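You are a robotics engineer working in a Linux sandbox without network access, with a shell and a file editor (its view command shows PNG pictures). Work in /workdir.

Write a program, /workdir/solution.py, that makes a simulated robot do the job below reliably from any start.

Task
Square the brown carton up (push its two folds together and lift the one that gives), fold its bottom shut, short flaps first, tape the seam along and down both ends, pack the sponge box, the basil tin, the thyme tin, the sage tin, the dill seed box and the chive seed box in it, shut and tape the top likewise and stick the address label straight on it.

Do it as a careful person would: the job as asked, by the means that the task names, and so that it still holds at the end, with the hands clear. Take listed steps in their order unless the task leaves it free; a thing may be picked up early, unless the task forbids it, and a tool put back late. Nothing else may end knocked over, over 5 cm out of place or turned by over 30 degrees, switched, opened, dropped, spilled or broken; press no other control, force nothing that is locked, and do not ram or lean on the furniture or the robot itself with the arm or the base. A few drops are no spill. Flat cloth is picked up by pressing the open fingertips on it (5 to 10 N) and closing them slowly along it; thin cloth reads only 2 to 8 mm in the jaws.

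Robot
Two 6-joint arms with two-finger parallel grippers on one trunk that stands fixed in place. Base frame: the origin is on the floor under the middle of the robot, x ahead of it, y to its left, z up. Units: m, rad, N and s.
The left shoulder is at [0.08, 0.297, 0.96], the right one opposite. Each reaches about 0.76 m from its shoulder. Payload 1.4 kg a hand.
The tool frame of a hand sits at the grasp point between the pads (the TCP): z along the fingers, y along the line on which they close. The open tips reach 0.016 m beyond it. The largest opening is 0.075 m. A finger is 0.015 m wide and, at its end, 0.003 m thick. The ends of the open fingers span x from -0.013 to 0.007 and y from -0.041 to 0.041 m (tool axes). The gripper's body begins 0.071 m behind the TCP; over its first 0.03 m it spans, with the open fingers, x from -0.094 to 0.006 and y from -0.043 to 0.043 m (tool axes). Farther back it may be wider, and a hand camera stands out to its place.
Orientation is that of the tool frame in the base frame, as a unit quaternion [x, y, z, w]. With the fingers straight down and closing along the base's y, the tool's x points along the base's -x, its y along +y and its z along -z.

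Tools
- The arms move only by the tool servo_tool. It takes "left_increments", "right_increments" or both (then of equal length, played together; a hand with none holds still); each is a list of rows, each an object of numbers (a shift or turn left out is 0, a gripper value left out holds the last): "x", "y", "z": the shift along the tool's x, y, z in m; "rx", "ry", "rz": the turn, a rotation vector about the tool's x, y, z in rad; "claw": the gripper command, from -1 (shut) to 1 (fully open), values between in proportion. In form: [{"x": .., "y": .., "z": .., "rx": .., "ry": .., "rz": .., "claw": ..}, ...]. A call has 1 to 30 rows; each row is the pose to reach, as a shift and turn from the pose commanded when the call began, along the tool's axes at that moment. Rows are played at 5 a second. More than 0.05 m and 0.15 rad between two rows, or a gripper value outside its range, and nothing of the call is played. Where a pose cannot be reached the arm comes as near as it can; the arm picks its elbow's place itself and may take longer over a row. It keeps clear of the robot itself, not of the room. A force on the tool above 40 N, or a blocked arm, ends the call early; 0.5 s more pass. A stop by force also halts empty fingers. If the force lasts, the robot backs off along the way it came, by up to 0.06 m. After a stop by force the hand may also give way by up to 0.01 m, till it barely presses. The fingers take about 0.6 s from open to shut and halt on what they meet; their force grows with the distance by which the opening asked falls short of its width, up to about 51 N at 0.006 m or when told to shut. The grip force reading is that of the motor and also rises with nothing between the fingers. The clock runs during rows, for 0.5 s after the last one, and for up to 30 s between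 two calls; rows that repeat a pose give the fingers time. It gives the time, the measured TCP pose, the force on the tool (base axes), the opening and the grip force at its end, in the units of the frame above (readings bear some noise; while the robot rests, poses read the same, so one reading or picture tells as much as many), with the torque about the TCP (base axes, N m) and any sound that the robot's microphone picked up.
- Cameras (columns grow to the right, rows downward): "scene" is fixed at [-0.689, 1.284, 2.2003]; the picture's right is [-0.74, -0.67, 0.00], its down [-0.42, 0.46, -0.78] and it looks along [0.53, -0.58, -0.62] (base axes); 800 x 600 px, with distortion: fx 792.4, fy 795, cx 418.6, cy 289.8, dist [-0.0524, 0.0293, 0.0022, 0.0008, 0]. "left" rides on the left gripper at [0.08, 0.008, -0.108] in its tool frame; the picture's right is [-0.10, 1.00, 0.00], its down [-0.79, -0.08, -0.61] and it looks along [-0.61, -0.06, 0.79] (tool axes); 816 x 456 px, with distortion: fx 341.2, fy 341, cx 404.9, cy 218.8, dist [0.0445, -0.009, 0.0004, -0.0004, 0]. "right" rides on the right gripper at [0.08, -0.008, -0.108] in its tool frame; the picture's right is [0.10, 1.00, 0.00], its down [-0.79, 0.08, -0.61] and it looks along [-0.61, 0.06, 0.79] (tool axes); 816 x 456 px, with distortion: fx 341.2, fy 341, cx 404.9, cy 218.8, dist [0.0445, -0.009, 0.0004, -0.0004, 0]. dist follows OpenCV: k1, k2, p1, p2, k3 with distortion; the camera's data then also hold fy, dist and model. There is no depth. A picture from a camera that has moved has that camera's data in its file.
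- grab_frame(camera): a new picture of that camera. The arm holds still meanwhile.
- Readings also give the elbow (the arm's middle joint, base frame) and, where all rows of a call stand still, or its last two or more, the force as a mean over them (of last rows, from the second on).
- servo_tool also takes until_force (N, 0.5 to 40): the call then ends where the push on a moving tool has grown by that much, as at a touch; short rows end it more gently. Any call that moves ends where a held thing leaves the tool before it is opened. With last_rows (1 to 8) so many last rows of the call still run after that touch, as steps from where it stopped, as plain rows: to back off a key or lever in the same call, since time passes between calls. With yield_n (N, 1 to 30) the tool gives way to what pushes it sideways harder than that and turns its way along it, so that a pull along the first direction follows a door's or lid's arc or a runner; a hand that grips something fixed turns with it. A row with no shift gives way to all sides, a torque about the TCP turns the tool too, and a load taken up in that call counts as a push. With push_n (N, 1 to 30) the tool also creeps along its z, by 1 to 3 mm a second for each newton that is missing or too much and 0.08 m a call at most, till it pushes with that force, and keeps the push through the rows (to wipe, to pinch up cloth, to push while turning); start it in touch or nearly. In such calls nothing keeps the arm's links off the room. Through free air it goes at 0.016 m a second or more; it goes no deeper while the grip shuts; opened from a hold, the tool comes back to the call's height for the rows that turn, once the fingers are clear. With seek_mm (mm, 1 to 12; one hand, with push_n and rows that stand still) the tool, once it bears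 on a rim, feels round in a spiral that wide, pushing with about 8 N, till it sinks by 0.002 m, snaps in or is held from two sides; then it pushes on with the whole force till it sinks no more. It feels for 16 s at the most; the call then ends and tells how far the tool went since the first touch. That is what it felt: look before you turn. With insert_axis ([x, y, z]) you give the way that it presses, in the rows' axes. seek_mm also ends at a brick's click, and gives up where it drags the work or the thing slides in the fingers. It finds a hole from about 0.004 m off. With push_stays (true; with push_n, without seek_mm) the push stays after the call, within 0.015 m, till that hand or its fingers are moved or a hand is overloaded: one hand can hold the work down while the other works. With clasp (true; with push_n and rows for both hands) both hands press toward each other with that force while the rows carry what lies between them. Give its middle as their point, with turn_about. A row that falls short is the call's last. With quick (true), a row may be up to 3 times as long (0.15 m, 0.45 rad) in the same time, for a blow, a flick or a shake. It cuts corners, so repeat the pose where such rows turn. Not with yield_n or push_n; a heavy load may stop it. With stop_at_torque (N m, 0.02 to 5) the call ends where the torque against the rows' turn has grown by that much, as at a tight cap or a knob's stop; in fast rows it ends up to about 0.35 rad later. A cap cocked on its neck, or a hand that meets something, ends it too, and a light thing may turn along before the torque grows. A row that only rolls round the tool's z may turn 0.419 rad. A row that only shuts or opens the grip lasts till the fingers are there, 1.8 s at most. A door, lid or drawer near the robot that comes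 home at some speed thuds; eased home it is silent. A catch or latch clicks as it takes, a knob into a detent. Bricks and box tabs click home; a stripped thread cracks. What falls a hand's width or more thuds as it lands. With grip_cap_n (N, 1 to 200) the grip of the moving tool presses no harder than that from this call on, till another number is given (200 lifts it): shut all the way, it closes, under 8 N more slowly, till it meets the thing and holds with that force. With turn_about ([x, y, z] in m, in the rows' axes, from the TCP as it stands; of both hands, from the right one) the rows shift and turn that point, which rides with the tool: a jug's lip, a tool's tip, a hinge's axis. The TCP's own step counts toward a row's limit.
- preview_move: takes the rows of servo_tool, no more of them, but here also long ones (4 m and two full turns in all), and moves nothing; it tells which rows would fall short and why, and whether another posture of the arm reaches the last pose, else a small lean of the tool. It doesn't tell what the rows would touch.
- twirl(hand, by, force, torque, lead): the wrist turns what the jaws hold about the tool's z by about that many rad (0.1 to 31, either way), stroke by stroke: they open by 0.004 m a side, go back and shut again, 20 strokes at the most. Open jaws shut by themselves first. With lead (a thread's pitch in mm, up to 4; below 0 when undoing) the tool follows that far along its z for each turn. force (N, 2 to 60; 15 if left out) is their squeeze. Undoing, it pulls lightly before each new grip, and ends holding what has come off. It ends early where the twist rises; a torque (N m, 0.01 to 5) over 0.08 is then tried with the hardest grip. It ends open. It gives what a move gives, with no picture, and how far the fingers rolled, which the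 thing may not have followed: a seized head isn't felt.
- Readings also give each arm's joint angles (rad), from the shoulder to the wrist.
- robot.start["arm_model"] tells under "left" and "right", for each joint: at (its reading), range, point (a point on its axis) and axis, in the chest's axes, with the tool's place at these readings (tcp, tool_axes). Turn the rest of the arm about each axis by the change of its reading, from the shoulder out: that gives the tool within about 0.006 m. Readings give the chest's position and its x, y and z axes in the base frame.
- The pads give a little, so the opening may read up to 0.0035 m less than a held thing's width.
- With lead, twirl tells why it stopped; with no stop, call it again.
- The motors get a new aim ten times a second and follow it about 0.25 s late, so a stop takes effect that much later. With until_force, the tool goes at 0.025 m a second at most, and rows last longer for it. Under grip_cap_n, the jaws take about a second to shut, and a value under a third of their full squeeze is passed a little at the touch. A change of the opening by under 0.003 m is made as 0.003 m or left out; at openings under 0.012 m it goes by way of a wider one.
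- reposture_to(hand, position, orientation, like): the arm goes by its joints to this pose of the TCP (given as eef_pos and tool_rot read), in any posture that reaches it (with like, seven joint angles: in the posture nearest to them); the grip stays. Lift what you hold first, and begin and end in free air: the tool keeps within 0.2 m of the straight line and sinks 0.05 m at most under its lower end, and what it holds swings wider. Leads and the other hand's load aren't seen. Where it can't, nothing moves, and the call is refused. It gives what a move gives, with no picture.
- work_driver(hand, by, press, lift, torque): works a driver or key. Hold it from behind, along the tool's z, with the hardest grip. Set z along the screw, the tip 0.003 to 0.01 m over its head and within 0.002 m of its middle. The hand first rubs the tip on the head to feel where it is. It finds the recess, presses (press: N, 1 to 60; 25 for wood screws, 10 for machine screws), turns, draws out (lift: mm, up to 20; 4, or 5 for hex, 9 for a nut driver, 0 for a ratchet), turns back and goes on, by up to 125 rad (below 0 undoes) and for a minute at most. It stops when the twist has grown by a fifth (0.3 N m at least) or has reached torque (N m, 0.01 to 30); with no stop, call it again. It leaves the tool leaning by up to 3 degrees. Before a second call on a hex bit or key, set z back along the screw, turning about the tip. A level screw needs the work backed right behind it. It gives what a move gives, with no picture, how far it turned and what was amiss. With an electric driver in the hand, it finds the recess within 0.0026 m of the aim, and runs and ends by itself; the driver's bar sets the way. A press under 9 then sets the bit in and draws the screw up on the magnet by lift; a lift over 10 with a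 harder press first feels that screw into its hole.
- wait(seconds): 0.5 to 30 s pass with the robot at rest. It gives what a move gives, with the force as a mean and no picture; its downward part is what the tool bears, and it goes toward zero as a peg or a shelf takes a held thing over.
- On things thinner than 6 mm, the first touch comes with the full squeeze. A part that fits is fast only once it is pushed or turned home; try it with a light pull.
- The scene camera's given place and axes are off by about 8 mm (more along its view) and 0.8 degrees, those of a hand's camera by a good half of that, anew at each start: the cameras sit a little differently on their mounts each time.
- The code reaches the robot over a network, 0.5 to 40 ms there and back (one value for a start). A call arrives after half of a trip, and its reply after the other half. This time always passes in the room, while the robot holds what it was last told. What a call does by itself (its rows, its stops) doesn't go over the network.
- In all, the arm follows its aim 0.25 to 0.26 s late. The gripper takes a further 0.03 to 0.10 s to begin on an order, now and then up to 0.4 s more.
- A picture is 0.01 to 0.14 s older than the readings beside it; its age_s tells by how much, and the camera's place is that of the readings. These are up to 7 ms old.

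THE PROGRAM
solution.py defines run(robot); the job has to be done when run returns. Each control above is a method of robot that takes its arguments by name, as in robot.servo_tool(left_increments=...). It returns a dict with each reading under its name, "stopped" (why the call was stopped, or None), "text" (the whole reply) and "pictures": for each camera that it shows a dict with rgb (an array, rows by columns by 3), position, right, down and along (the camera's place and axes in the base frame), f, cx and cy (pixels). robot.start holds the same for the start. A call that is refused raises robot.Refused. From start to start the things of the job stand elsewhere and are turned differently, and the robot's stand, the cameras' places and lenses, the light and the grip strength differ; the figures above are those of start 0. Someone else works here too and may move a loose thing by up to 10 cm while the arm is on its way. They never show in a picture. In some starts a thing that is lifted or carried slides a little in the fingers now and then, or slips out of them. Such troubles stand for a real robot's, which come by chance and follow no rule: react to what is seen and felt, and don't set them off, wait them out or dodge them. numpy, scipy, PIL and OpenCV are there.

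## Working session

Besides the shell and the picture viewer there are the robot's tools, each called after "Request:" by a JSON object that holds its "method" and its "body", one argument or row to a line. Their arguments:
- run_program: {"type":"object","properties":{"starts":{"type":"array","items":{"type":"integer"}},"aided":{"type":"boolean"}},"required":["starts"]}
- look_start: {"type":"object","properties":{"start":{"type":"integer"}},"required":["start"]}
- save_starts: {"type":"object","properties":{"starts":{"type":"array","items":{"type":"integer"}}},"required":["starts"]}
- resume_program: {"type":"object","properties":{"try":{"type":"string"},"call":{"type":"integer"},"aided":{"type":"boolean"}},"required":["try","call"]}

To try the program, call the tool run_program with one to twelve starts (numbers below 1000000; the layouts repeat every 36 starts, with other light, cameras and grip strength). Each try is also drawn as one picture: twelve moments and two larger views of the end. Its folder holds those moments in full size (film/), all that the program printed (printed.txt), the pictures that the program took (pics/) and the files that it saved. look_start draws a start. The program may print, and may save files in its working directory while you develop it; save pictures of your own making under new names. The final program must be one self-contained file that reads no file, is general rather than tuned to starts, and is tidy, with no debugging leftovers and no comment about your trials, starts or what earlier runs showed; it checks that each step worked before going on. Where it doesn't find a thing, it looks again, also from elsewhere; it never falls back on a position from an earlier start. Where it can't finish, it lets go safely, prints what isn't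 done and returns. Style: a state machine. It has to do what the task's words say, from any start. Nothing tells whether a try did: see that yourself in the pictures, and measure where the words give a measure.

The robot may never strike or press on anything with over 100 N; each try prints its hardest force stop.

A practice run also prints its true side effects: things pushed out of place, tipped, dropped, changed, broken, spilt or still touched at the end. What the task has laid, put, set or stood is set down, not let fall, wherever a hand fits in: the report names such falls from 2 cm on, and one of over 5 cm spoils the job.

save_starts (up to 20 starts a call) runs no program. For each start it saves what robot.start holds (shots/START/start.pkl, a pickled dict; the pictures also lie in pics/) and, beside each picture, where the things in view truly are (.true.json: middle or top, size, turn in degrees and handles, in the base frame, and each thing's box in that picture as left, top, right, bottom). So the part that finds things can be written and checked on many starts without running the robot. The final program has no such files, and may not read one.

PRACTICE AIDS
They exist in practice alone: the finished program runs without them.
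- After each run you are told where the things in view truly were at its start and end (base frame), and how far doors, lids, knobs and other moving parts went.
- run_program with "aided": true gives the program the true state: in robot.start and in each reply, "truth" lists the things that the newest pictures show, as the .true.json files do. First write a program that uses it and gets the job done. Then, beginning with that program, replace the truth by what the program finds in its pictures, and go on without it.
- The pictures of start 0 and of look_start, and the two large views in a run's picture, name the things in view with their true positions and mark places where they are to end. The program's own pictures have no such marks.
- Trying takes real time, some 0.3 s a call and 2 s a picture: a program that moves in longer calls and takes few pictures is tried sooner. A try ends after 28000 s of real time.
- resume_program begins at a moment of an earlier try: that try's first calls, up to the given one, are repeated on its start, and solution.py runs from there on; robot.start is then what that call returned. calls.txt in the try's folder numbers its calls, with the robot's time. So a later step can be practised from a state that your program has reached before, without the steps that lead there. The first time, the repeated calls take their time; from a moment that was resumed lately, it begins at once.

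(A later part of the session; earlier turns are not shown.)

```bash
cd /workdir; cat src/f_eyes.py; cat src/g_touches.py
```

```text
# ------------------------------------------------------------------ looking

# Where anything may be until the table has been seen.
UNSEEN = {'unseen things': (pose((0.65, 0, TABLE)), vec(0.42, 0.8, 0.1)),
          'unseen poster': (pose((0.8, 0.05, TABLE), Ry(POSTER_LEAN)), vec(0.2, 0.42, 0.5)),
          'unseen wall': (pose((0.5, -0.68, 1.2)), vec(1, 0.2, 1))}
REST = {LEFT: pose((0.29, 0.46, 0.99), Rz(0.4) @ DOWN), RIGHT: pose((0.33, -0.33, 0.98), Rz(0.7) @ DOWN)}


class Eyes:
    """Takes the hands' cameras to where they can see a thing, and tells the bench where it is."""

    def __init__(self, rig, bench):
        self.rig, self.bench = rig, bench
        self.sight = None

    def snap(self, hand):
        rig = self.rig
        picture = rig.picture(hand)
        return View(picture, hand, rig.joints(hand), rig.errors[hand], rig.width(hand), rig.parts(OTHER[hand]))

    def vantage(self, hand, centre, distance, azimuth, elevation):
        """A free pose in which the hand's camera sees a point from about this far, this side and this high."""
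        rig, back = self.rig, inv(camera_mount(hand))
        other, now = rig.standing(OTHER[hand]), inverse(hand, rig.aim[hand])[0]
        changes = grid(rad(range(-75, 76, 15)), rad(range(-24, 25, 12)), (-0.15, 0, 0.15), rad(range(-75, 76, 25)))
        found = []
        for cost, (turn, rise, far, roll) in sorted(zip(norm(changes * (1, 1.3, 2, 0.4), axis=1), changes.tolist())):
            if found and cost > min(found)[0]:
                break
            R = Rz(azimuth + turn) @ Ry(-elevation - rise)
            T = pose(centre + R[:, 0] * distance * (1 + far), axes(-R[:, 0], R[:, 1]) @ Rz(roll) @ Rx(-0.15)) @ back
            q, margin = inverse(hand, rig.told(hand, T)) if inverse(hand, T)[1] > 0 else (None, 0)
            if margin > 0.06 and q[2] > STRETCHED and rig.clearance(hand, q, JAW, other=other) > 0.035:
                found.append((cost + 0.5 * norm((q - now) * LEVERS), len(found), T))
        return min(found)[2] if found else None

    def look(self, centre, distance, ways):
        """Pictures of a point by {hand: (azimuth, elevation)}, with the azimuth counted toward the hand's side."""
        for hand, (azimuth, elevation) in ways.items():
            T = self.vantage(hand, centre, distance, SIDE[hand] * rad(azimuth), rad(elevation))
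            try:
                if T is not None:
                    self.rig.travel(hand, T, JAW, dwell=2)
            except Trouble:
                self.rig.back_off(hand)
        return [self.snap(hand) for hand in ways]

    def tour(self, hand, count):
        """Pictures of the leaflet behind the work, from postures as different as there is room for."""
        rig, postures, views = self.rig, [], []
        other, mount = rig.standing(OTHER[hand]), camera_mount(hand)
        while len(postures) < count:
            place = rig.random.uniform((0.3, -0.12, 0.88), (0.55, 0.4, 1.1)) * (1, SIDE[hand], 1)
            T = pose(place, rot(rig.random.normal(0, 0.5, 3)) @ Ry(-0.45) @ DOWN)
            (q, margin), C = inverse(hand, T), T @ mount
            if margin > 0.15 and unit((0.66, 0.05, 0.8) - C[:3, 3]) @ C[:3, 2] > 0.88 and rig.clearance(hand, q, other=other) > 0.05:
                postures.append(q)
        while postures:
            q = postures.pop(int(norm(postures - rig.joints(hand), axis=1).argmin()))
            with contextlib.suppress(Trouble):
                rig.travel(hand, forward(hand, q), dwell=2)
                views.append(self.snap(hand))
        return views

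    def calibrate(self, aside):
        """Look the table over with both hands and learn the arms' errors; gives the views of the table and the marks seen."""
        rig, table, views = self.rig, [], []
        rig.obstacles.update(UNSEEN)
        rig.travel(RIGHT, REST[RIGHT])
        for hand, side in SIDE.items():
            for across, azimuth, elevation in ((0.37, 180, 65), (0.37, 235, 50), (0.2, 180, 55), (0.02, 180, 62), (0.02, 125, 55)):
                table += self.look(vec(0.47, across * side, TABLE), 0.4, {hand: (azimuth + aside, elevation)})
            views += self.tour(hand, 18)
            rig.travel(hand, REST[hand])
        errors, marks = adjust(table + views, find_tracks(table + views))
        rig.calibrate(errors)
        return table, marks

    def survey(self, aside):
        self.furnish(*self.calibrate(aside))
        self.bench.forget('unseen')

    def furnish(self, views, marks):
        """Find the things on the table, and correct the arms' height by how high they seem to lie."""
        rig, bench = self.rig, self.bench
        sweep = carton_fit(Carton(standing_at(0.46, 0.07, 0)), views).swept(0.2, 0.6, 6)
        flat = best(fit.polished([0.01, 0.01, 0.05, 0.01] + [1e-6] * 5) for fit in sweep)
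        gun = gun_in(views[3:9], standing_at(0.48, -0.3, 0), 0.25, height=0.01)
        if min(flat.share, gun.share + 0.05) < 0.35:
            raise Trouble('the carton or the tape gun is not to be seen')
        lift = -(2 * flat.values[3] + gun.values[3]) / 3
        rig.calibrate([rig.errors[hand] + lift * np.eye(15)[8] for hand in HANDS])
        for view in views:
            view.pose = raised(view.pose, lift)
        poster, tray = poster_in(views, marks + Z * lift), tray_in(views, (0.48, 0.37), 0.25)
        bench.set_poster(standing_at(*poster.values[:3]))
        bench.set_tray(standing_at(*tray.values[:3]))
        bench.set_station(standing_at(*gun.values[:3], GUN_HEIGHT))
        bench.set_gun(bench.station)
        bench.set_carton(carton_of(flat))
        bench.stands_on_table(*bench.carton.box)

    def find_carton(self, azimuth=135, elevation=45):
        """Look at the carton from both sides, and again from farther off if it is not where it should be."""
        bench = self.bench
        for farther, turn, rise in ((0, 0, 0), (0.03, 20, 12), (0.08, -15, 8), (0.12, 35, 20)):
            guess, (middle, half) = bench.carton, bench.carton.box
            ways = {hand: (azimuth + turn + side * deg(yaw_of(middle)) / 2, elevation + rise) for hand, side in SIDE.items()}
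            views = self.look(middle[:3, 3], max(0.36, 0.3 + 0.8 * half[2]) + farther, ways)
            for reach in 0.04, 0.13 + farther:
                self.sight = carton_in(views, bench.cartons, reach)
                if self.sight.share > 0.33:
                    bench.set_carton(carton_of(self.sight))
                    if apart(bench.carton.place, guess.place)[0] < 0.06:
                        return bench.carton
                    break
        raise Trouble('the carton is not to be seen')

    def confirm_carton(self, hands):
        """Someone may have moved the carton while the hands were on their way."""
        carton, sizes = self.bench.carton, [0.004, 0.004, 0.02, 0.002, 0.02] + [0.03] * 4
        guess = carton_fit(carton, [self.snap(hand) for hand in hands])
        here = guess.polished(sizes)
        if here.share < 0.25:
            there = best(fit.polished(sizes) for fit in guess.swept(0.11, 0.35, 4, width=7))
            moved = carton_of(there)
            if there.share > max(0.25, here.share + 0.1) and there.merit > here.merit + 100 and apart(moved.place, carton.place)[0] > 0.012:
                self.bench.set_carton(moved, carton)
                raise Trouble('the carton has been moved')

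    def contrast(self, points, normal, offset):
        """How much warmer and brighter the carton was last seen at some points than beside them; all is in its crease's frame."""
        B = raised(carton_of(self.sight).crease, self.sight.values[3])
        here, beside = (shades(self.sight, apply(B, places), B[:3, :3] @ normal) for places in (points, points + offset))
        return here - beside

    def taped(self, side, depth):
        """How well the tape's edges show so far down one of the carton's ends: tape is warmer than card, or it gleams."""
        edges = [self.contrast(grid([0.015 * half], [side * END], vec(-0.003, 0, 0.003) - depth), Y * side, 0.019 * half * X) for half in (-1, 1)]
        warmer, brighter = np.concatenate(edges, 1).mean(2)
        return np.fmax.reduce(np.fmax(warmer + brighter, brighter / 2))

    def sees_bare_end(self):
        self.find_carton(azimuth=105, elevation=30)
        return any(self.taped(side, depth) < 0.12 for side in (-1, 1) for depth in (0.012, 0.032))

    def sees_label_on_carton(self):
        spots = apply(LABEL_PLACE, grid((-0.04, -0.02, 0, 0.02, 0.04), (0, 0.02), [0]))
        return (np.fmin.reduce(self.contrast(spots, Z, spots * (-2, 0, 0))[0]) < -0.2).sum() >= 4

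    def search(self, hand, place):
        """Pictures in which to look for a thing, and how far from its place: from where the hand is, then from farther and farther."""
        yield [self.snap(hand)], 0.13
        for distance, azimuth in ((0.26, 180), (0.32, 130), (0.38, 220)):
            yield self.look(place[:3, 3], distance, {hand: (azimuth, 65)}), 0.6 * distance

    def find_gun(self):
        for views, reach in self.search(RIGHT, self.bench.gun):
            fit = gun_in(views, self.bench.gun, reach)
            if fit.share > 0.4:
                self.bench.set_gun(standing_at(*fit.values[:3], GUN_HEIGHT))
                return self.bench.gun
        raise Trouble('the tape gun is not to be seen')

    def find_hold(self, hold, trusting):
        """How the gun sits in the right hand, where it may have slid; on trust it sits as it was taken."""
        G, slides = self.rig.at(RIGHT) @ inv(hold), np.arange(-0.018, 0.007, 0.006)

        def slid(values):
            return pose((values[0], values[3], values[1]), Ry(values[2]))

        fit = held_in([self.snap(hand) for hand in HANDS], lambda values: [(solid, G @ slid(values) @ T) for solid, T in GUN_PARTS],
                      grid(slides, slides, [0], [0]), (0.005, 0.005, 0.03, 0.001))
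        if fit.share > 0.4:
            return inv(slid(fit.values * (1, 1, 1, 0) - (0.003, 0.002, 0, 0))) @ hold
        if not trusting:
            raise Trouble('the tape gun does not sit well in the hand')
        return hold

    def spot_ware(self, ware, views, reach):
        """Whether these views show a ware; of the yaws that it looks alike in, it keeps the nearest to its last one."""
        last = self.bench.wares[ware.name]
        fit = ware_in(views, ware, last[:2, 3], reach, self.bench.tray)
        if fit is None or fit.share < 0.33:
            return False
        middle = fit.model(fit.values * (1, 1, 1, 0))[0][1]
        turn = 0 if ware.round else wrap(yaw_of(middle) - yaw_of(last), np.pi)
        self.bench.set_ware(ware, pose(middle[:3, 3], Rz(yaw_of(last) + turn)))
        return True

    def find_wares(self, wares):
        views = [view for azimuth in (150, 210) for view in self.look(self.bench.tray[:3, 3], 0.27, {LEFT: (azimuth, 70)})]
        for ware in wares:
            self.spot_ware(ware, views, 0.13)

    def find_ware(self, ware):
        if any(self.spot_ware(ware, *found) for found in self.search(LEFT, self.bench.wares[ware.name])):
            return self.bench.wares[ware.name]
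        raise Trouble(f'the {ware.name} is not to be seen')

    def find_label(self):
        guess = self.bench.station @ LABEL_ON_FEEDER
        for azimuth, elevation in ((190, 60), (215, 70), (170, 75)):
            views = self.look(guess[:3, 3], 0.22, {RIGHT: (azimuth, elevation)})
            fit = fitted(rigid([(SHEET, pose())], guess[2, 3] - TABLE), views, [(*guess[:2, 3], yaw_of(guess))], 0.04, 0.2)
            if fit.share > 0.5:
                return standing_at(*fit.values[:3], guess[2, 3])
        raise Trouble('the label is not to be seen')

    def find_hanging_label(self, B):
        """How to shift the crease's frame so that the label, hanging over the carton, comes down in its place."""
        end = raised(LABEL_PLACE, 0.035) @ pose(X * LABEL[0])

        def model(values):
            return [(SHEET, B @ end @ pose((*values[:2], values[3]), Ry(values[4]) @ Rz(values[2])) @ pose(-X * LABEL[0]))]

        starts = grid((-0.012, 0, 0.012), np.linspace(-0.016, 0.016, 5), (-0.15, 0, 0.15), (-0.01, 0, 0.01), [rad(52)])
        fit = held_in([self.snap(LEFT)], model, starts, (0.005, 0.005, 0.05, 0.005, 0.05))
        if fit.share < 0.38:
            raise Trouble('the hand missed the label')
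        return end @ inv(standing_at(*fit.values[:3], 0)) @ inv(end)


# ------------------------------------------------------------------ how the hands meet the things
# A touch is a tool pose and the force that its fingertip exerts, both in the carton's frame: x across
# the carton and away from the robot, y along it to the left, z up.

CAGE = 0.045  # how far the jaws are open round a fold


def fingertip(p, R, point=FINGERTIP):
    return pose(p, R) @ pose(-np.asarray(point))


def leaning(hand, lean, pitch=0.0):
    """Fingers down, with the wrist leaning out to the hand's own side."""
    return Ry(pitch) @ Rx(-SIDE[hand] * lean) @ DOWN


def lifted(touches, heights):
    return {hand: (raised(T, heights[hand]), force) for hand, (T, force) in touches.items()}


def on_flat(height, force=0.0):
    """Both hands on top of the flat carton."""
    return {hand: (fingertip((-0.01, 0.09 * side - 0.015, 0.01 - 0.002 * side + height), leaning(hand, 0.6, -0.15)), -Z * force)
            for hand, side in SIDE.items()}


def at_folds(angle, force=0.0, gap=0.0, height=0.0):
    """The left hand stops one fold of the flat carton while the right one lifts the other by an angle.

    At first the fingers stand nearly upright and push level with the creases, or they would slip over the folds or wedge them shut.
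    The left fingertip is either seated on the table or well clear of it, as it jams if it is pushed along."""
    stop = vec(-0.01, 0.112 + gap, 0.001 + 0.0015 * (height > 0))
    fold = vec(-0.01, -0.11 - gap - 0.152 * np.cos(angle), 0.152 * np.sin(max(angle, rad(2))) + 0.0017)
    push, seat = unit(stop - fold) * force, -Z * (2.5 + force / 5) * (height == 0)
    left, right = np.interp(deg(angle), (25, 85, 110), (0.3, 0.65, 0.95)), np.interp(deg(angle), (25, 45), (0.15, 0))
    return {LEFT: (fingertip(stop + Z * height, leaning(LEFT, left, -0.15)), seat - push),
            RIGHT: (fingertip(fold + Z * height, leaning(RIGHT, right, -0.15)), push)}


def over_fold(angle, force=NO_FORCE, gap=0.0, height=0.0):
    """The right hand's open jaws on the lifted fold, with one fingertip on top of the tube and the other behind the fold."""
    depth = CAGE * np.sin(0.35)
    p = vec(-0.01, -0.113 - gap - 0.152 * np.cos(angle) + depth * min(0.365, 1 / np.tan(angle)), 0.152 * np.sin(angle) + 0.001 - depth + height)
    return {RIGHT: (fingertip(p, leaning(RIGHT, 0.35, -0.15), (0, -CAGE / 2, 0.016)), force)}


def caging(angle, force=0.0, gap=0.0, height=0.0):
    """The right hand has the lifted fold in its open jaws, while the left one stops the other fold."""
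    touches = at_folds(angle, force, gap, height)
    return touches | over_fold(angle, touches[RIGHT][1], gap, height)


def rising(lying, goal, angle, lift=0.0):
    """The middle of the open tube on its way from lying to standing, with z toward its bottom flaps."""
    height = WALL * np.cos(angle) + (HEIGHT / 2 + FLAP) * np.sin(angle) + lift
    return raised(blend(lying, goal, angle / (np.pi / 2)), height) @ pose(R=Ry(angle - np.pi / 2))


def on_flap(hand, slant, tilt=0.0, drop=0.0, depth=0.028):
    """The jaws round the edge of the tube's upper long flap, in the frame that rising gives."""
    side = SIDE[hand]
    R = axes((0, -side * np.sin(slant), -np.cos(slant)), (0, side * np.cos(slant), -np.sin(slant)))
    return pose((WALL - BOARD / 2, side * 0.04, HEIGHT / 2 + FLAP), Ry(tilt)) @ pose((drop, 0, -depth), R)


def flipping(hand, slant, lying, goal):
    """The poses that stand the tube up: lift the flap's edge with open jaws, then pinch it and turn it upright."""
    start, caged = rising(lying, goal, 0), rad(30)
    reach = [start @ on_flap(hand, slant, caged, depth=depth) for depth in (-0.035, 0.028)]
    tip = [rising(lying, goal, a) @ on_flap(hand, slant, caged - a, 0.02) for a in np.linspace(0, caged, 3)]
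    pinch = rising(lying, goal, caged) @ on_flap(hand, slant, depth=0.02)
    turn = [rising(lying, goal, a, 0.025) @ on_flap(hand, slant, depth=0.02) for a in np.linspace(caged, np.pi / 2, 6)]
    return reach, tip, pinch, turn


def at_ends(gap=0.0, force=0.0, height=-0.022):
    """The closed fingertips on the two short walls."""
    return {hand: (fingertip((0, side * (END + 0.003 + gap), height), leaning(hand, rad(30), 0.3 * side - 0.4)),
                   -Y * side * force) for hand, side in SIDE.items()}


def on_short_flaps(angle, force=0.0, gap=0.0):
    touches, lean = {}, rad(np.interp(deg(angle), (0, 90, 140, 160), (30, 15, 0, -4)))
    for hand, side in SIDE.items():
        out, along = vec(0, side * np.cos(angle), np.sin(angle)), vec(0, -side * np.sin(angle), np.cos(angle))
        radius = np.interp(deg(angle), (90, 170), (0.052, 0.044))
        p = vec(-0.032, side * (END - BOARD / 2), 0) + along * radius + out * (0.005 + gap)
        touches[hand] = fingertip(p, leaning(hand, lean)), -out * force
    return touches


def on_long_flap(hand, angle, radius, force=NO_FORCE, gap=0.0):
    """The left hand works the far flap and the right hand the near one; a force's x points inward.

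    The left fingers first bear aslant on the flap's edge, which holds the carton down and keeps it from tipping."""
    side = SIDE[hand]
    if hand == LEFT:
        slant = rad(np.interp(deg(angle), (25, 50), (25, 10))) * (radius > 0.05)
        R, gap = leaning(hand, rad(45), -slant), gap + (FLAP - radius) * np.tan(max(slant - angle, 0))
    else:
        R = leaning(hand, rad(45), angle / 9 - rad(25)) @ Rz(-np.pi / 2)
    out, along = vec(side * np.cos(angle), 0, np.sin(angle)), vec(-side * np.sin(angle), 0, np.cos(angle))
    p = vec(side * (WALL - BOARD / 2), 0, 0) + along * radius + out * (0.002 + gap)
    return fingertip(p, R, (0.007, -side * 0.003, 0.016)), force * vec(-side, 1, 1)


def spreading(out, height=0.0, force=0.0):
    """The fingertips inside the long flaps and so far out beyond the walls, in line so that they don't turn the carton."""
    turns = {LEFT: leaning(LEFT, rad(50), rad(6)), RIGHT: leaning(RIGHT, rad(45), -rad(25)) @ Rz(-np.pi / 2)}
    return {hand: (fingertip((-side * (WALL - BOARD + out), 0, 0.06 + height), turns[hand], (0.007, -side * 0.003, 0.016)),
                   -X * side * force)
            for hand, side in SIDE.items()}


def astride(height=0.0, force=NO_FORCE):
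    """The left hand's open fingers on both long flaps."""
    return {LEFT: (fingertip((0, 0.05, 0.004 + height), leaning(LEFT, rad(15)) @ Rz(np.pi / 2), (0.007, 0, 0.016)), force)}


def on_corner(height=0.0, force=0.0):
    """Both left fingertips, edge on so that they don't sink in, on the far corner of the top and out of the tape gun's way."""
    R = Rz(rad(50)) @ Ry(rad(64)) @ DOWN @ Rz(rad(178))
    return {LEFT: (fingertip((0.058, 0.055, 0.003 + height), R, (0.007, 0, 0.016)), -Z * force)}


def on_axle(x, z, pitch, gap=0.0, force=0.0):
    """The closed fingertips as an axle through the short walls, for the carton to swing on."""
    return {hand: (fingertip((x - 0.004 * side, side * (END + 0.002 + gap), z), leaning(hand, rad(38), rad(pitch))),
                   force * vec(0, -side, 0.07)) for hand, side in SIDE.items()}


def on_seam(along, height, lean=0.0):
    """The tape gun with its roller so far along the seam and over the top, leaning forward by some degrees."""
    return pose((0, along, 0.003 + height), Rx(-rad(lean)) @ np.column_stack([-Z, -Y, -X])) @ pose(-ROLLER)


# The right tool in the gun's frame: for moving it about, and for taping with its nose down.
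CARRYING_HOLDS = [pose((-0.068, -0.017, 0), Ry(-lean) @ DOWN) for lean in (0.55, 0.4, 0.25, 0.1)]
TAPING_HOLD = pose((-0.045, -0.017, 0), DOWN @ Rz(np.pi))


def bearing(G, hold, force=NO_FORCE):
    """The right hand's command for having the gun at G, with its roller exerting a force."""
    T, back = G @ hold, inv(hold)
    return pressing(RIGHT, T, GUN_WEIGHT, apply(back, GUN_CENTRE)) @ inv(T) @ pressing(RIGHT, T, force, apply(back, ROLLER))


def packing_lean(along):
    """The hand fits in the carton only if it leans the more, the farther along it reaches."""
    return rad(5) + 6.5 * along


def on_ware(ware, lean):
    return fingertip((0, 0, ware.size[2] / 2 - 0.015), Ry(-lean) @ np.diag([1.0, -1, -1]))


def in_carton(ware, lean, across, along, height):
    """The left tool holding a ware so high over the carton's floor, in the floor's frame.

    A ware that is set down aslant tips over its low edge, which is allowed for."""
    tilt = lean - packing_lean(along)
    along += 0.42 * (ware.size[2] * np.sin(tilt) + ware.size[0] * np.sign(tilt) * (1 - np.cos(tilt)))
    R = Rz(np.pi / 2) @ Rx(-8 * across) @ Ry(lean - packing_lean(along))
    return pose((across, along, height + ware.size[2] / 2), R) @ on_ware(ware, lean)


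def shaft(floor):
    """The open carton's walls and flaps, as boxes."""
    sides = ((WALL - BOARD, END), (END - BOARD, WALL)) * 2
    return [(floor @ pose(R=Rz(k * np.pi / 2)) @ pose((inside + 0.03, 0, 0.085)), vec(0.03, span + 0.06, 0.085))
            for k, (inside, span) in enumerate(sides)]


def on_label(along=0.0, height=0.0):
    """The right jaws round the label's free end, pointing down along it, in the label's frame."""
    R = Ry(rad(40)) @ Rz(rad(-18)) @ np.column_stack([Y, Z, X])
    return fingertip((along - 0.045, 0, height), R, (-0.003, 0, 0.016))


def unrolling(slope, height=0.0):
    """The right hand holding the label taut at a slope in degrees, with its other end stuck where it belongs."""
    return raised(LABEL_PLACE, height) @ on_label(0.0897 - 0.087 * np.cos(rad(slope)), 0.0103 + 0.087 * np.sin(rad(slope)))


def smoothing(along, height=0.0, force=0.0):
    return {LEFT: (fingertip(apply(LABEL_PLACE, (along, 0, height)), leaning(LEFT, rad(30))), -Z * force)}


# What the hands must be able to reach in each step.
SQUARING = [at_folds(0, gap=0.008), at_folds(rad(48)), caging(rad(25), gap=0.012)]
SQUARED = [caging(rad(75)), caging(rad(112)), over_fold(rad(140)),
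           *({LEFT: (T, NO_FORCE)} for T in flipping(LEFT, rad(30), pose(), pose())[0])]
FOLDING_YAWS, TURNING_YAWS, LABELLING_YAWS = (0, 10, 20), (-8, 0, 8), (-10, 0, 10)
FOLDING = [on_short_flaps(0, gap=0.02), on_short_flaps(rad(140)),
           {hand: on_long_flap(hand, 0, 0.061, gap=0.02) for hand in HANDS},
           {hand: on_long_flap(hand, 0, -0.015, gap=0.015) for hand in HANDS}]
TAPING = [on_seam(-0.15, -0.06), on_seam(-0.16, 0.03), on_seam(-0.11, 0.018), on_seam(0.03, 0.012, 26), on_seam(0.125, 0.012, 52),
          on_seam(0.148, -0.015, 52), on_seam(0.125, -0.066, 33), on_seam(0.155, -0.04, 40), on_seam(0.15, 0.035, 45)]
# The axle's place and the hands' pitch in each quarter turn: up till the carton hangs aslant, back, down onto
# its far edge, and forward over that edge.
FIRST_QUARTER = [(-0.055, 0.125, -55), (-0.04, 0.197, 8), (-0.075, 0.197, 8), (-0.07, 0.181, 8), (-0.025, 0.173, 12),
                 (0.005, 0.158, 15), (0.015, 0.132, 15)]
SECOND_QUARTER = [(-0.045, WALL, -30), (-0.04, 0.14, 10), (-0.1, 0.14, 10), (-0.095, 0.121, 10), (-0.05, 0.12, 12),
                  (-0.02, 0.11, 15), (-0.01, 0.095, 15)]
TURNING = [on_axle(x, z + TABLE - BOTTOM_UP, pitch, 0.02) for x, z, pitch in FIRST_QUARTER[::2] + SECOND_QUARTER[::2]]
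PACKING = [{LEFT: (raised(in_carton(ware, 0, ware.across, ware.along, ware.base), TABLE + 0.008 - UPRIGHT), NO_FORCE)}
           for ware in WARES[:4]]
LABELLING = [{RIGHT: (unrolling(slope, height), NO_FORCE)} for slope, height in ((52, 0.05), (2, 0))] + [smoothing(-0.05)]
# The closed fingers push the first ware against the near wall.
MAKING_ROOM = [fingertip((across, 0.006, height), Rz(np.pi / 2) @ Rx(roll) @ Ry(-0.1) @ np.diag([1.0, -1, -1]))
               for across, height, roll in ((0.035, 0.06, -0.15), (0.035, 0.026, -0.15), (-0.014, 0.026, 0.05), (0, 0.07, 0))]
```

```bash
cd /workdir; ls runs | tail -12; cat dev2/jump.py; python3 dev2/jump.py 108 107 2>&1 | cut -c1-200 | head -80
```

```text
106_start7
106_start9
107_start13
107_start14
107_start15
107_start17
107_start3
108_start16
108_start18
108_start19
108_start3
108_start9
"""carton moves during free travel"""
import sys,re,glob,numpy as np
for run in sys.argv[1:]:
  for f in sorted(glob.glob(f'/workdir/runs/{run}*/log.txt')):
    last=None; prev=''
    for l in open(f):
        m=re.search(r'\|carton \[([^]]*)\] (-?\d+) (\d+)',l)
        if not m or ' # ' in l: continue
        c=np.array([float(x) for x in m.group(1).split(',')]+[float(m.group(2))/500]); w=l.split()[1].split(':')[0]; tips=re.findall(r'([lr])\[([-\d, ]+)\]F',l)
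        if last is not None and np.abs(c-last).max()>0.0045 and (w in ('look','pack','pick','take_gun','park_gun','leave','stow','tape','label','lay_label','find_label','move_gun','back_off') ):
            moved=[(h,p,q) for (h,p),(_,q) in zip(ptips,tips) if np.abs(np.array(eval(p))-eval(q)).max()>10]
            print(f.split('/')[-2],l.split()[0],prev,'->',l.split()[1],((c-last)*[1e3,1e3,1e3,500]).round().astype(int).tolist(),str(moved).replace("'",'').replace(' ',''))
        last=c; prev=l.split()[1]; ptips=tips
108_start16 662.3 shove:1900 -> look:1319 [3, -21, 0, 6] [(l,348,107,920,284,71,1014)]
108_start16 671.2 look:1319 -> look:1319 [-8, 2, 0, -2] [(r,557,-83,921,393,-155,1013)]
108_start16 966.1 look:1319 -> look:1319 [2, 8, 0, 2] [(r,431,-153,834,348,-166,978)]
108_start18 910.5 shove:1900 -> look:1319 [-1, -5, 0, 0] [(l,362,170,848,278,179,979)]
108_start18 1562.2 look:1319 -> look:1319 [-4, 0, 0, -3] [(r,555,-168,845,394,-220,954)]
108_start19 941.4 look:1319 -> look:1319 [2, 5, 0, 1] [(r,421,-166,835,335,-177,978)]
108_start19 985.7 shove:1895 -> pack:2265 [-55, 48, 0, -12] [(l,396,114,849,277,179,979),(r,410,-171,847,331,-328,962)]
108_start3 917.4 swing:2254 -> look:1319 [2, -6, 0, -1] [(l,428,141,836,363,152,981)]
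108_start3 923.0 look:1319 -> look:1319 [2, 10, 0, 0] [(r,459,-126,836,375,-141,983)]
108_start3 957.2 swing:2254 -> look:1319 [4, -7, 0, -2] [(l,460,146,835,393,155,982)]
108_start3 965.2 look:1319 -> look:1319 [3, 16, 0, 3] [(r,488,-122,836,405,-137,980)]
108_start3 1432.4 shove:1900 -> look:1319 [1, -11, 0, 2] [(l,415,47,846,373,18,1011)]
108_start3 1595.2 fold_long:2092 -> look:1319 [-45, 13, 0, 17] [(l,547,-71,873,354,49,979)]
108_start9 456.0 look:1319 -> look:1319 [-7, 16, 0, -3] [(r,466,-121,920,367,-153,1036)]
108_start9 981.8 look:1319 -> look:1319 [3, 7, 0, 2] [(r,474,-120,836,391,-134,982)]
108_start9 1011.8 swing:2254 -> look:1319 [3, -6, 0, -2] [(l,472,151,835,409,160,983)]
108_start9 1015.9 look:1319 -> look:1319 [2, 10, 0, 2] [(r,504,-118,835,420,-132,981)]
108_start9 1423.5 shove:1900 -> look:1319 [1, -11, 0, 2] [(l,414,61,847,373,31,1012)]
108_start9 1432.2 look:1319 -> look:1319 [-1, 6, 0, -1] [(r,464,-218,847,338,-208,980)]
107_start13 939.7 shove:1895 -> pack:2265 [-55, 51, 0, -9] [(l,402,106,847,278,178,980),(r,411,-178,847,330,-330,963)]
107_start13 1778.7 shove:1895 -> look:1319 [20, -38, 0, -30] [(l,351,28,848,377,113,965),(r,547,-178,849,353,-196,937)]
107_start14 601.0 shove:1900 -> look:1319 [-1, -5, 0, 2] [(l,337,109,919,274,73,1009)]
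107_start14 866.4 swing:2254 -> look:1319 [4, -9, 0, -1] [(l,411,149,834,343,158,979)]
107_start14 870.4 look:1319 -> look:1319 [3, 11, 0, 1] [(r,431,-122,836,349,-135,980)]
107_start14 900.8 swing:2254 -> look:1319 [1, -5, 0, -1] [(l,436,153,833,368,160,976)]
107_start14 905.8 look:1319 -> look:1319 [2, 5, 0, 2] [(r,462,-119,833,380,-133,982)]
107_start14 1564.1 shove:1900 -> look:1319 [-7, -4, 0, 4] [(l,302,185,842,307,147,981)]
107_start15 904.7 look:1319 -> look:1319 [0, 9, 0, 1] [(r,424,-165,835,337,-177,978)]
107_start15 935.4 look:1319 -> look:1319 [-6, 4, 0, -4] [(r,368,-140,848,297,-140,979)]
107_start15 1319.8 shove:1900 -> look:1319 [7, -11, 0, -3] [(l,404,38,848,362,8,1013)]
107_start15 1325.7 look:1319 -> look:1319 [-3, 8, 0, -2] [(r,453,-241,846,325,-231,979)]
107_start15 1356.2 spread:2051 -> look:1319 [-8, 5, 0, 2] [(l,375,-99,938,351,43,983)]
107_start17 899.9 swing:2254 -> look:1319 [5, -10, 0, -2] [(l,408,105,834,340,114,980)]
107_start17 904.8 look:1319 -> look:1319 [3, 11, 0, 1] [(r,424,-167,835,339,-178,979)]
107_start17 937.8 swing:2254 -> look:1319 [4, -7, 0, -2] [(l,441,107,834,372,116,981)]
107_start17 942.2 look:1319 -> look:1319 [0, 9, 0, 0] [(r,454,-164,835,372,-176,983)]
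107_start17 984.9 shove:1895 -> pack:2265 [-78, 66, 0, -7] [(l,443,118,846,296,197,979),(r,446,-166,845,330,-328,963)]
107_start17 1860.3 shove:1895 -> look:1319 [21, -37, 0, -34] [(l,356,30,847,390,124,962),(r,550,-176,848,354,-196,936)]
107_start3 909.9 look:1319 -> look:1319 [2, 6, 0, 2] [(r,464,-125,872,353,-132,965)]
107_start3 988.4 look:1319 -> look:1319 [-37, 3, 0, -16] [(r,406,-32,847,314,13,983)]
107_start3 1032.7 shove:1900 -> look:1319 [-2, -7, 0, 0] [(l,501,234,848,362,240,979)]
107_start3 1040.5 look:1319 -> look:1319 [-5, 9, 0, -4] [(r,405,-31,850,315,13,982)]
107_start3 1349.7 pick:2296 -> stow:2324 [-14, -22, 0, 2] [(l,608,457,815,455,120,960)]
107_start3 1487.3 shove:1900 -> look:1319 [0, -11, 0, 2] [(l,417,48,846,373,18,1010)]
107_start3 1495.1 look:1319 -> look:1319 [0, 8, 0, 0] [(r,465,-231,848,339,-220,980)]
```

```bash
cd /workdir; cat dev2/over3.py; cat dev2/mk3.sh; cat src/e_things.py
```

```text
# ---- development overlay
import pickle,glob,time,os,sys,traceback
np.set_printoptions(precision=4, suppress=True, linewidth=200)
V=vec; SH=-1
class DevRig(Rig):
    keep=False
    def __init__(s,robot):
        s.truth={}; s.fresh={}; s.n=0; s.marks=[]; s.verbose=False; Rig.__init__(s,robot); s.note(robot.start); s.fake=type(robot).__name__=='Fake'
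    def note(s,r):
        for t in r.get('truth') or []:
            s.truth[t['name']]=t
    def play(s,rows,*a,**k):
        where=[f for f in traceback.extract_stack() if f.name not in ('play','move','follow','work','travel','reach','grip','roll','go','come_over')][-1]
        m={h:min(s.margin(h,r[h]) for r in rows[::3]+rows[-1:]) for h in rows[0]}
        for h in m:
            if m[h]<-0.03 and s.fake: print('  limit',h,round(m[h],2),where.name,where.lineno)
        if s.fake:
            for h in rows[0]:
                g=min((s.gap(h,r[h]) for r in rows[::2]+rows[-1:]),key=lambda x:x[1])
                if g[1]<2: print('  gap',h,g,where.name,where.lineno)
        try: Rig.play(s,rows,*a,**k)
        finally:
            s.note(s.reply); log(s,where)
        if 'left the tool' in (s.reply['stopped'] or ''): print('[slip',round(s.reply['clock']),where.name,end='] ')
        if s.reply.get('sound'): print('[sound',round(s.reply['clock']),s.reply['sound'],where.name,end='] ')
    def grip(s,h,opening,**k):
        Rig.grip(s,h,opening,**k); f=sys._getframe(1)
        if s.fake and opening==0 and f.f_code.co_name in ('take_gun','pick'):
            s.robot.w[h]=f.f_locals['ware'].size[1] if 'ware' in f.f_locals else 0.022; s.reply=s.robot.rep()
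    def pic(s,c,tag=''):
        r=s.robot.grab_frame(camera=c); s.note(r); p=r['pictures'][c]
        if c in HANDS:
            C=s.at(c)@camera_mount(c,s.errors[c]); p=dict(p,position=C[:3,3],right=C[:3,0],down=C[:3,1],along=C[:3,2])
        p['hands']={h:(s.at(h),s.width(h)) for h in HANDS}; p['truth']=r.get('truth'); p['cam']=c; p['tag']=str(tag); s.n+=1; s.fresh={t['name']:t for t in r.get('truth') or []}
        s.keep and pickle.dump(p,open('shot%02d.pkl'%s.n,'wb')); return p
    def picture(s,h):
        if s.fake: return dict(rgb=np.zeros((4,4,3),np.uint8),f=341,fy=341,cx=400,cy=220,dist=[0]*5)
        r=s.robot.grab_frame(camera=h); s.note(r); s.fresh={t['name']:t for t in r.get('truth') or []}; return r['pictures'][h]
    def gap(s,h,T,ignore=('carton','table','tray','gun','board')):
        sp=s.shape(h,inverse(h,T)[0]); d={n:s.gaps(sp,[b]).min() for n,b in s.obstacles.items() if not n.startswith(ignore) and not n.endswith(('tin','box'))}
        n=min(d,key=d.get); return n,round(d[n]*1e3)
def brief(truth):
    d={x['name']:x for x in truth or []}
    o=' '.join(n.replace('brown carton ','').replace(' flap','').replace(' bottom','B').replace(' top','T').replace(' wall','W').replace('front','f').replace('back','b').replace('left','l').replace('right','r')+'%.0f'%x['now'] for n,x in sorted(d.items()) if 'now' in x)
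    for n in ('brown carton','green tape gun','address label'):
        c=d.get(n)
        if c: o+=f" |{n.split()[-1]} {c['centre']} {c['yaw']:.0f} {c['tilt']}"
    return o
def rolling(g):
    j=getattr(g,'job',None)
    if not j or j.hold is None or not j.bench.carton or j.bench.carton.lie is Lie.TUBE: return ''
    B=j.bench.carton.crease; G=inv(B)@g.at(RIGHT)@inv(j.hold); p=apply(G,ROLLER)-(0,0,0.003)
    return f" R{(p*1e3).round().astype(int).tolist()}L{deg(np.arctan2(-G[1,0],-G[2,0])):.0f}f{(B[:3,:3].T@g.force(RIGHT)).round().astype(int).tolist()}".replace('F','f') if norm(p)<0.2 else ''
def log(g,where):
    with open('log.txt','a') as f:
        r=g.reply; f.write(f"{r['clock']:.1f} {where.name}:{where.lineno} {brief(r.get('truth'))} "+' '.join(f"{h[0]}{(apply(g.at(h),FINGERTIP)*1e3).round().astype(int).tolist()}F{np.round(g.force(h)).astype(int).tolist()}w{g.width(h)*1e3:.0f}" for h in HANDS)+rolling(g)+(' STOP '+r['stopped'] if r['stopped'] else '')+''.join(re.findall(r'out of reach.*',r['text']))+'\n')
def lookat(h,eye,target,roll):
    f=unit(V(*target)-V(*eye)); return pose(eye,axes(f,np.cross(Z+1e-3*X,f))@Rz(roll))@inv(camera_mount(h))
def peek(g,h,eye,target,tag=''):
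    other=g.standing(OTHER[h]); best=[]
    for a in np.arange(0,6.28,0.2):
        T=lookat(h,eye,target,a)@camera_mount(h)@pose(R=Rx(-0.3))@inv(camera_mount(h)); q,m=inverse(h,T)
        best.append((min(m-0.08,0)*3+min(g.clearance(h,q,other=other),0.04)*10-0.02*norm(q-inverse(h,g.aim[h])[0]),a,T))
    sc,a,T=max(best,key=lambda x:x[0]); g.travel(h,T); return g.pic(h,tag)
def frozen(v): return dict(png=cv2.imencode('.png',v.rgb)[1],hand=v.hand,q=v.q,opening=v.opening,other_arm=v.other_arm,lens=v.lens,dist=v.dist,pose=v.pose)
def plain(c): return c and (c.place,c.lie.name,c.opening,c.flaps)
def note(g,text):
    with open('log.txt','a') as f: f.write(f"{g.reply['clock']:.1f} # {text}\n")
def true_carton(g):
    t=g.truth; c=t.get('brown carton')
    if not c or 'brown carton' not in g.fresh: return None
    now=lambda n,d=np.nan: rad(t['brown carton '+n]['now']) if 'brown carton '+n in g.fresh else d
    z,tilt=c['centre'][2],c['tilt']; opening=now('left wall',now('right wall',np.pi-now('back wall',np.pi/2))); yaw=wrap(rad(c['yaw']+90),np.pi); P=standing_at(*c['centre'][:2],yaw)
    if tilt<20: return Carton(P,Lie.TUBE,opening)
    if tilt>160: return Carton(P@pose((0,SH*0.0762*np.cos(opening),0)),Lie.ON_SIDE,opening)
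    if z>0.83: return Carton(P@pose((0.0762,SH*0.0762*np.cos(opening),0)),Lie.BOTTOM_UP,opening,V(*[now(n+' bottom flap') for n in ('back','left','front','right')]))
    return Carton(P@pose((-0.0762,SH*0.0762*np.cos(opening),0)),Lie.UPRIGHT,opening,V(*[now(n+' top flap') for n in ('front','left','back','right')]))
def off(A,B): D=inv(A)@B; return np.r_[D[:2,3]*1e3,deg(yaw_of(D))].round().astype(int).tolist()
def tell_carton(c): return f"{c.lie.name} {c.place[:2,3].round(3)} yaw {deg(yaw_of(c.place)):.0f} open {deg(c.opening):.0f} {deg(c.flaps).round()}"
_best=best; LAST=[None]
def best(fits): LAST[0]=_best(fits); return LAST[0]
class DevEyes(Eyes):
    count=0; taken=None
    def snap(s,h):
        v=Eyes.snap(s,h)
        if s.taken is not None: s.taken.append(v)
        return v
def watched(name,kind):
    def f(s,*a,**k):
        g,b=s.rig,s.bench
        if s.taken is not None: return getattr(Eyes,name)(s,*a,**k)
        s.taken=[]; before=dict(guesses=[plain(c) for c in b.cartons],gun0=b.gun,wares0=dict(b.wares)); t0=time.process_time(); r='TROUBLE'
        try: r=getattr(Eyes,name)(s,*a,**k); return r
        finally:
            views,s.taken=s.taken,None; t=g.truth; x=''
            if kind in ('carton','ends') and not isinstance(r,str):
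                c=true_carton(g); x=tell_carton(b.carton)+f" dz {s.sight.values[3]*1e3:.0f} vs guess {off(before['guesses'][0][0],b.carton.place)}"+(f" ERR {off(c.place,b.carton.place)} {c.lie.name*(c.lie!=b.carton.lie)} {deg(c.opening):.0f} {deg(c.flaps).round()}" if c else '')
            if kind=='ends': x+=f" bare {r} "+str([round(float(s.taped(side,d)),2) for side in (-1,1) for d in (0.012,0.032,0.05)])
            if kind=='gun' and 'green tape gun' in g.fresh: u=t['green tape gun']; x=f"moved {off(before['gun0'],b.gun)} ERR {off(standing_at(*u['centre'][:2],rad(u['yaw'])),b.gun)}"
            if kind=='ware':
                w=a[0]; x=f"{w.name} moved {off(before['wares0'][w.name],b.wares[w.name])}"
                if w.name in g.fresh: u=t[w.name]; x+=f" ERR {off(standing_at(*u['centre'][:2],yaw_of(b.wares[w.name])),b.wares[w.name])[:2]} {0 if w.round else deg(wrap(yaw_of(b.wares[w.name])-rad(u['yaw']+90*(w.name[0]=='c')),np.pi)):.0f}"
            if kind in ('hold','hanging'): x=str((LAST[0].values*np.r_[1e3,1e3,57.3,1e3,57.3][:len(LAST[0].values)]).round(1))
            note(g,f"{kind} n{len(views)} share {LAST[0].share if LAST[0] and kind not in ('confirm','survey') else 0:.2f} cpu {time.process_time()-t0:.0f} {x} {r if isinstance(r,str) else ''}")
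            s.count+=1; pickle.dump(dict(kind=kind,clock=g.reply['clock'],views=[frozen(v) for v in views],truth=g.truth,fresh=list(g.fresh),carton=plain(b.carton),gun=b.gun,station=b.station,tray=b.tray,at={h:g.at(h) for h in HANDS},errors=g.errors,args=[v.name if isinstance(v,Ware) else v if isinstance(v,np.ndarray) else None for v in a],**before),open('look%03d_%s.pkl'%(s.count,kind),'wb'))
    setattr(DevEyes,name,f)
for n,k in dict(survey='survey',find_carton='carton',confirm_carton='confirm',sees_bare_end='ends',find_gun='gun',find_hold='hold',find_ware='ware',find_wares='wares',find_label='label',find_hanging_label='hanging').items(): watched(n,k)
def mark(job):
    g,b=job.rig,job.bench
    g.marks.append(pickle.loads(pickle.dumps(dict(clock=g.reply['clock'],pos=g.reply['right_eef_pos']+g.reply['left_eef_pos'] if isinstance(g.reply['left_eef_pos'],list) else [*g.reply['right_eef_pos'],*g.reply['left_eef_pos']],tag=job.state.name,rig=dict(errors=g.errors,aim=g.aim,loads=g.loads,truth=g.truth),obstacles=g.obstacles,
        bench={k:getattr(b,k) for k in ('marks','station','gun','tray','wares')},cartons=[plain(c) for c in b.cartons],packed=len(job.packed),strips={k.name:v for k,v in job.strips.items()},job={k:getattr(job,k) for k in ('hold','tape_lacking','squeeze','fold_height','spreads')})))); pickle.dump(g.marks,open('marks3.pkl','wb'))
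def resume(job):
    g,b,r=job.rig,job.bench,job.rig.robot.start; p=[*r['right_eef_pos'],*r['left_eef_pos']]
    ms=[(abs(m['clock']-r['clock'])+100*norm(V(*p)-m['pos']),f,m) for f in sorted(glob.glob('/workdir/runs/*/marks3.pkl'))[-40:] for m in pickle.load(open(f,'rb'))]
    d,f,m=min(ms,key=lambda x:x[0]); print('resumed',f[14:-11],m['tag'],round(m['clock']),round(d,1))
    g.errors,g.loads,g.truth=m['rig']['errors'],m['rig']['loads'],m['rig']['truth']; g.aim={h:g.at(h) for h in HANDS}; g.obstacles.update(m['obstacles']); b.__dict__.update(m['bench']); job.__dict__.update(m['job'])
    b.set_carton(*[Carton(c[0],Lie[c[1]],c[2],c[3]) for c in m['cartons']]); job.packed=WARES[:m['packed']]; job.strips=Counter({Lie[k]:v for k,v in m['strips'].items()}); job.state=State[m['tag']]
class DevJob(Job):
    last=None; until=()
    def recover(s,e):
        print('  at',round(s.rig.reply['clock']),' '.join(f'{x.name}:{x.lineno}' for x in traceback.extract_tb(e.__traceback__)[2:] if x.name not in ('play','move','f'))); note(s.rig,f'TROUBLE {e}'); return Job.recover(s,e)
def staged(name):
    def f(s):
        if s.state in s.until: return State.DONE
        if s.bench.carton: mark(s)
        note(s.rig,f'STATE {name} {s.attempt}')
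        if s.state is not s.last: print(s.state.name,round(s.rig.reply['clock']),end='; ',flush=True); s.last=s.state
        return getattr(Job,name)(s)
    setattr(DevJob,name,f)
for st in State:
    if st is not State.DONE: staged(st.name.lower())
def begin(robot):
    g=DevRig(robot); b=Bench(g); g.job=job=DevJob(g,b,DevEyes(g,b))
    if robot.start['clock']>0: resume(job)
    return job
def run(robot):
    job=begin(robot)
    if robot.start['clock']>0: job.eyes.find_carton()
    job.carry_out(); job.until=(); job.leave(); print('END',job.state.name,round(job.rig.reply['clock']),'cpu',round(time.process_time()))
#!/bin/bash
cd /workdir; cat src/[a-z]_*.py dev2/over3.py "$@" > solution.py
# ------------------------------------------------------------------ the things on the table

WALL, END = 0.0785, 0.1135  # half the carton's outer width and length
BOARD, FLAP, HEIGHT = 0.0035, 0.075, 0.1
TAPE, SHUT = 0.024, rad(80)  # half the tape's width; only tape keeps a long flap farther in than this
SPRUNG = rad((52, 90, 52, 90))  # where the folded flaps come to rest
BOTTOM_UP, UPRIGHT = TABLE + 0.176, TABLE + 0.103  # heights of the upper crease
TRAY_TOP = TABLE + 0.009
TRAY = vec(0.095, 0.135, 0.0045)
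POSTER_LEAN = rad(30)

GUN_HEIGHT, HANDLE_WIDTH = TABLE + 0.038, 0.022
ROLLER, GUN_CENTRE, GUN_WEIGHT = vec(0.141, -0.05, 0), vec(0.035, 0, -0.005), vec(0, 0, 2.9)
GUN_SHAPE = np.r_[balls(grid(np.linspace(-0.137, -0.02, 6), [-0.017], [0]), 0.017),
                  balls([(0.04 + 0.03 * np.cos(a), 0.012 + 0.03 * np.sin(a), 0) for a in rad(range(0, 360, 45))], 0.027),
                  balls(grid((0.1, 0.125), [-0.04], [0]), 0.027)]
LABEL = vec(0.057, 0.038, 0)
LABEL_ON_FEEDER = pose((-0.005, -0.137, 0.046))  # from the tape gun's place
LABEL_PLACE = pose((-0.036, 0, 0.003), Rz(np.pi / 2))  # from the middle of the carton's top


@dataclass(eq=False)
class Ware:
    """One of the goods: its size has y where the jaws close; then come its place on the tray and where it goes in the carton."""
    name: str
    tint: tuple
    size: np.ndarray
    on_tray: tuple
    across: float
    along: float
    base: float = 0.0

    @property
    def round(self):
        return self.size[0] == self.size[1]


# The goods lie near the carton's middle, where they leave the short flaps room to be folded well in.
TIN = vec(0.05, 0.05, 0.032)
WARES = [Ware('sponge box', (0.62, -0.8), vec(0.08, 0.052, 0.042), (-0.047, 0.082), -0.008, 0.005),
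         Ware('basil tin', (-0.18, -0.52), TIN, (0.05, -0.088), 0.04, 0.033),
         Ware('thyme tin', (0.28, 0.2), TIN, (0.05, 0), 0.04, -0.032),
         Ware('sage tin', (-0.1, 0.1), TIN, (0.05, 0.088), -0.04, 0, base=0.041),
         Ware('dill seed box', (0.3, -1.1), vec(0.06, 0.042, 0.024), (-0.047, -0.09), 0.04, 0, base=0.03),
         Ware('chive seed box', (0.53, -0.03), vec(0.042, 0.06, 0.024), (-0.047, -0.008), 0.035, 0, base=0.054)]


def standing_at(x, y, yaw, z=TABLE):
    return pose((x, y, z), Rz(yaw))


def under(T, z):
    """Where a thing comes to stand if it drops from T."""
    return standing_at(T[0, 3], T[1, 3], yaw_of(T), z)


def gun_boxes(T):
    return {'gun roll': (T @ pose((0.04, 0.012, 0)), vec(0.05, 0.05, 0.029)),
            'gun nose': (T @ pose((0.11, -0.035, 0)), vec(0.045, 0.03, 0.029)),
            'gun handle': (T @ pose((-0.08, -0.017, 0)), vec(0.073, 0.013, 0.018))}


class Lie(Enum):
    """How the carton rests on the table."""
    TUBE = 'on a long wall, open at both ends'
    BOTTOM_UP = 'bottom up'
    ON_SIDE = 'on a long wall, with its bottom shut'
    UPRIGHT = 'upright'


@dataclass
class Carton:
    """The carton's place on the table, how far it is opened, and how far its upper flaps are folded in."""
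    place: np.ndarray
    lie: Lie = Lie.TUBE
    opening: float = rad(2)
    flaps: np.ndarray = field(default_factory=lambda: np.zeros(4))  # far, left, near, right

    @property
    def gaping(self):
        return self.flaps[::2].max() < rad(40)

    @property
    def shut(self):
        return self.flaps[::2].min() > SHUT

    @property
    def crease(self):
        return raised(self.place, (BOTTOM_UP if self.lie is Lie.BOTTOM_UP else UPRIGHT) - TABLE)

    @property
    def bounds(self):
        """The lowest and highest corner of a box round it, in the frame of its place."""
        reach = HEIGHT / 2 + FLAP
        if self.lie is Lie.TUBE:
            over, up = 0.152 * np.cos(self.opening), 0.152 * np.sin(self.opening)
            return vec(-reach, -END - max(over, 0), 0), vec(reach, END - min(over, 0), up + 2 * BOARD)
        if self.lie is Lie.ON_SIDE:
            return vec(-reach, -END, 0), vec(HEIGHT / 2 + BOARD, END, 2 * WALL)
        return vec(-WALL, -END, 0), vec(WALL, END, self.crease[2, 3] - TABLE + max(FLAP * np.cos(self.flaps.min()), BOARD))

    @property
    def box(self):
        low, high = self.bounds
        return self.place @ pose((low + high) / 2), (high - low) / 2


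class Bench:
    """What is known of the things on the table, kept as the rig's obstacles."""

    def __init__(self, rig):
        self.obstacles = rig.obstacles
        self.marks = np.zeros((0, 2))
        self.station = self.gun = self.tray = self.carton = None
        self.cartons, self.wares = (), {}

    def stands_on_table(self, T, half):
        self.marks = np.r_[self.marks, apply(T, corners(half))[:, :2]]

    def on_the_table(self, points):
        """How far points lie inside the part of the table that things were seen to stand on."""
        planes = ConvexHull(self.marks).equations
        return -(points[:, :2] @ planes[:, :2].T + planes[:, 2]).max()

    def set_poster(self, foot):
        self.obstacles['poster'] = foot @ pose(R=Ry(POSTER_LEAN)) @ pose((0.1, 0, 0.15)), vec(0.1, 0.215, 0.155)
        self.stands_on_table(foot, (0, 0.21, 0))

    def set_tray(self, T):
        self.tray = raised(T, TRAY[2])
        self.obstacles['tray'] = self.tray, TRAY
        self.stands_on_table(T, TRAY)
        for ware in WARES:
            self.set_ware(ware, self.tray @ pose((*ware.on_tray, TRAY[2] + ware.size[2] / 2)))

    def set_station(self, T):
        """T is the tape gun's own place, on a board that it shares with the label feeder."""
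        self.station = T
        board = T @ pose((0, -0.068, -0.0335)), vec(0.165, 0.135, 0.0045)
        edge = apply(board[0], corners(board[1]))[:, 1].min()
        self.obstacles.update({'board': board, 'feeder': (T @ pose((0.008, -0.137, 0.01)), vec(0.075, 0.06, 0.039)),
                               'wall': (pose((0.5, edge - 0.235, 1.2)), vec(1, 0.2, 1))})
        self.stands_on_table(*board)

    def set_gun(self, T):
        self.gun = T
        self.forget('gun')
        if T is not None:
            self.obstacles.update(gun_boxes(T))

    def set_ware(self, ware, T):
        self.wares[ware.name] = T
        self.forget(ware.name)
        if T is not None:
            self.obstacles[ware.name] = T, ware.size / 2

    def set_carton(self, *cartons):
        """The first is how the carton should be, any others are how it may be."""
        self.carton, self.cartons = cartons[0], cartons
        self.forget('carton')
        self.obstacles.update({f'carton {k}': carton.box for k, carton in enumerate(cartons)})

    def forget(self, prefix):
        for name in [name for name in self.obstacles if name.startswith(prefix)]:
            del self.obstacles[name]
```

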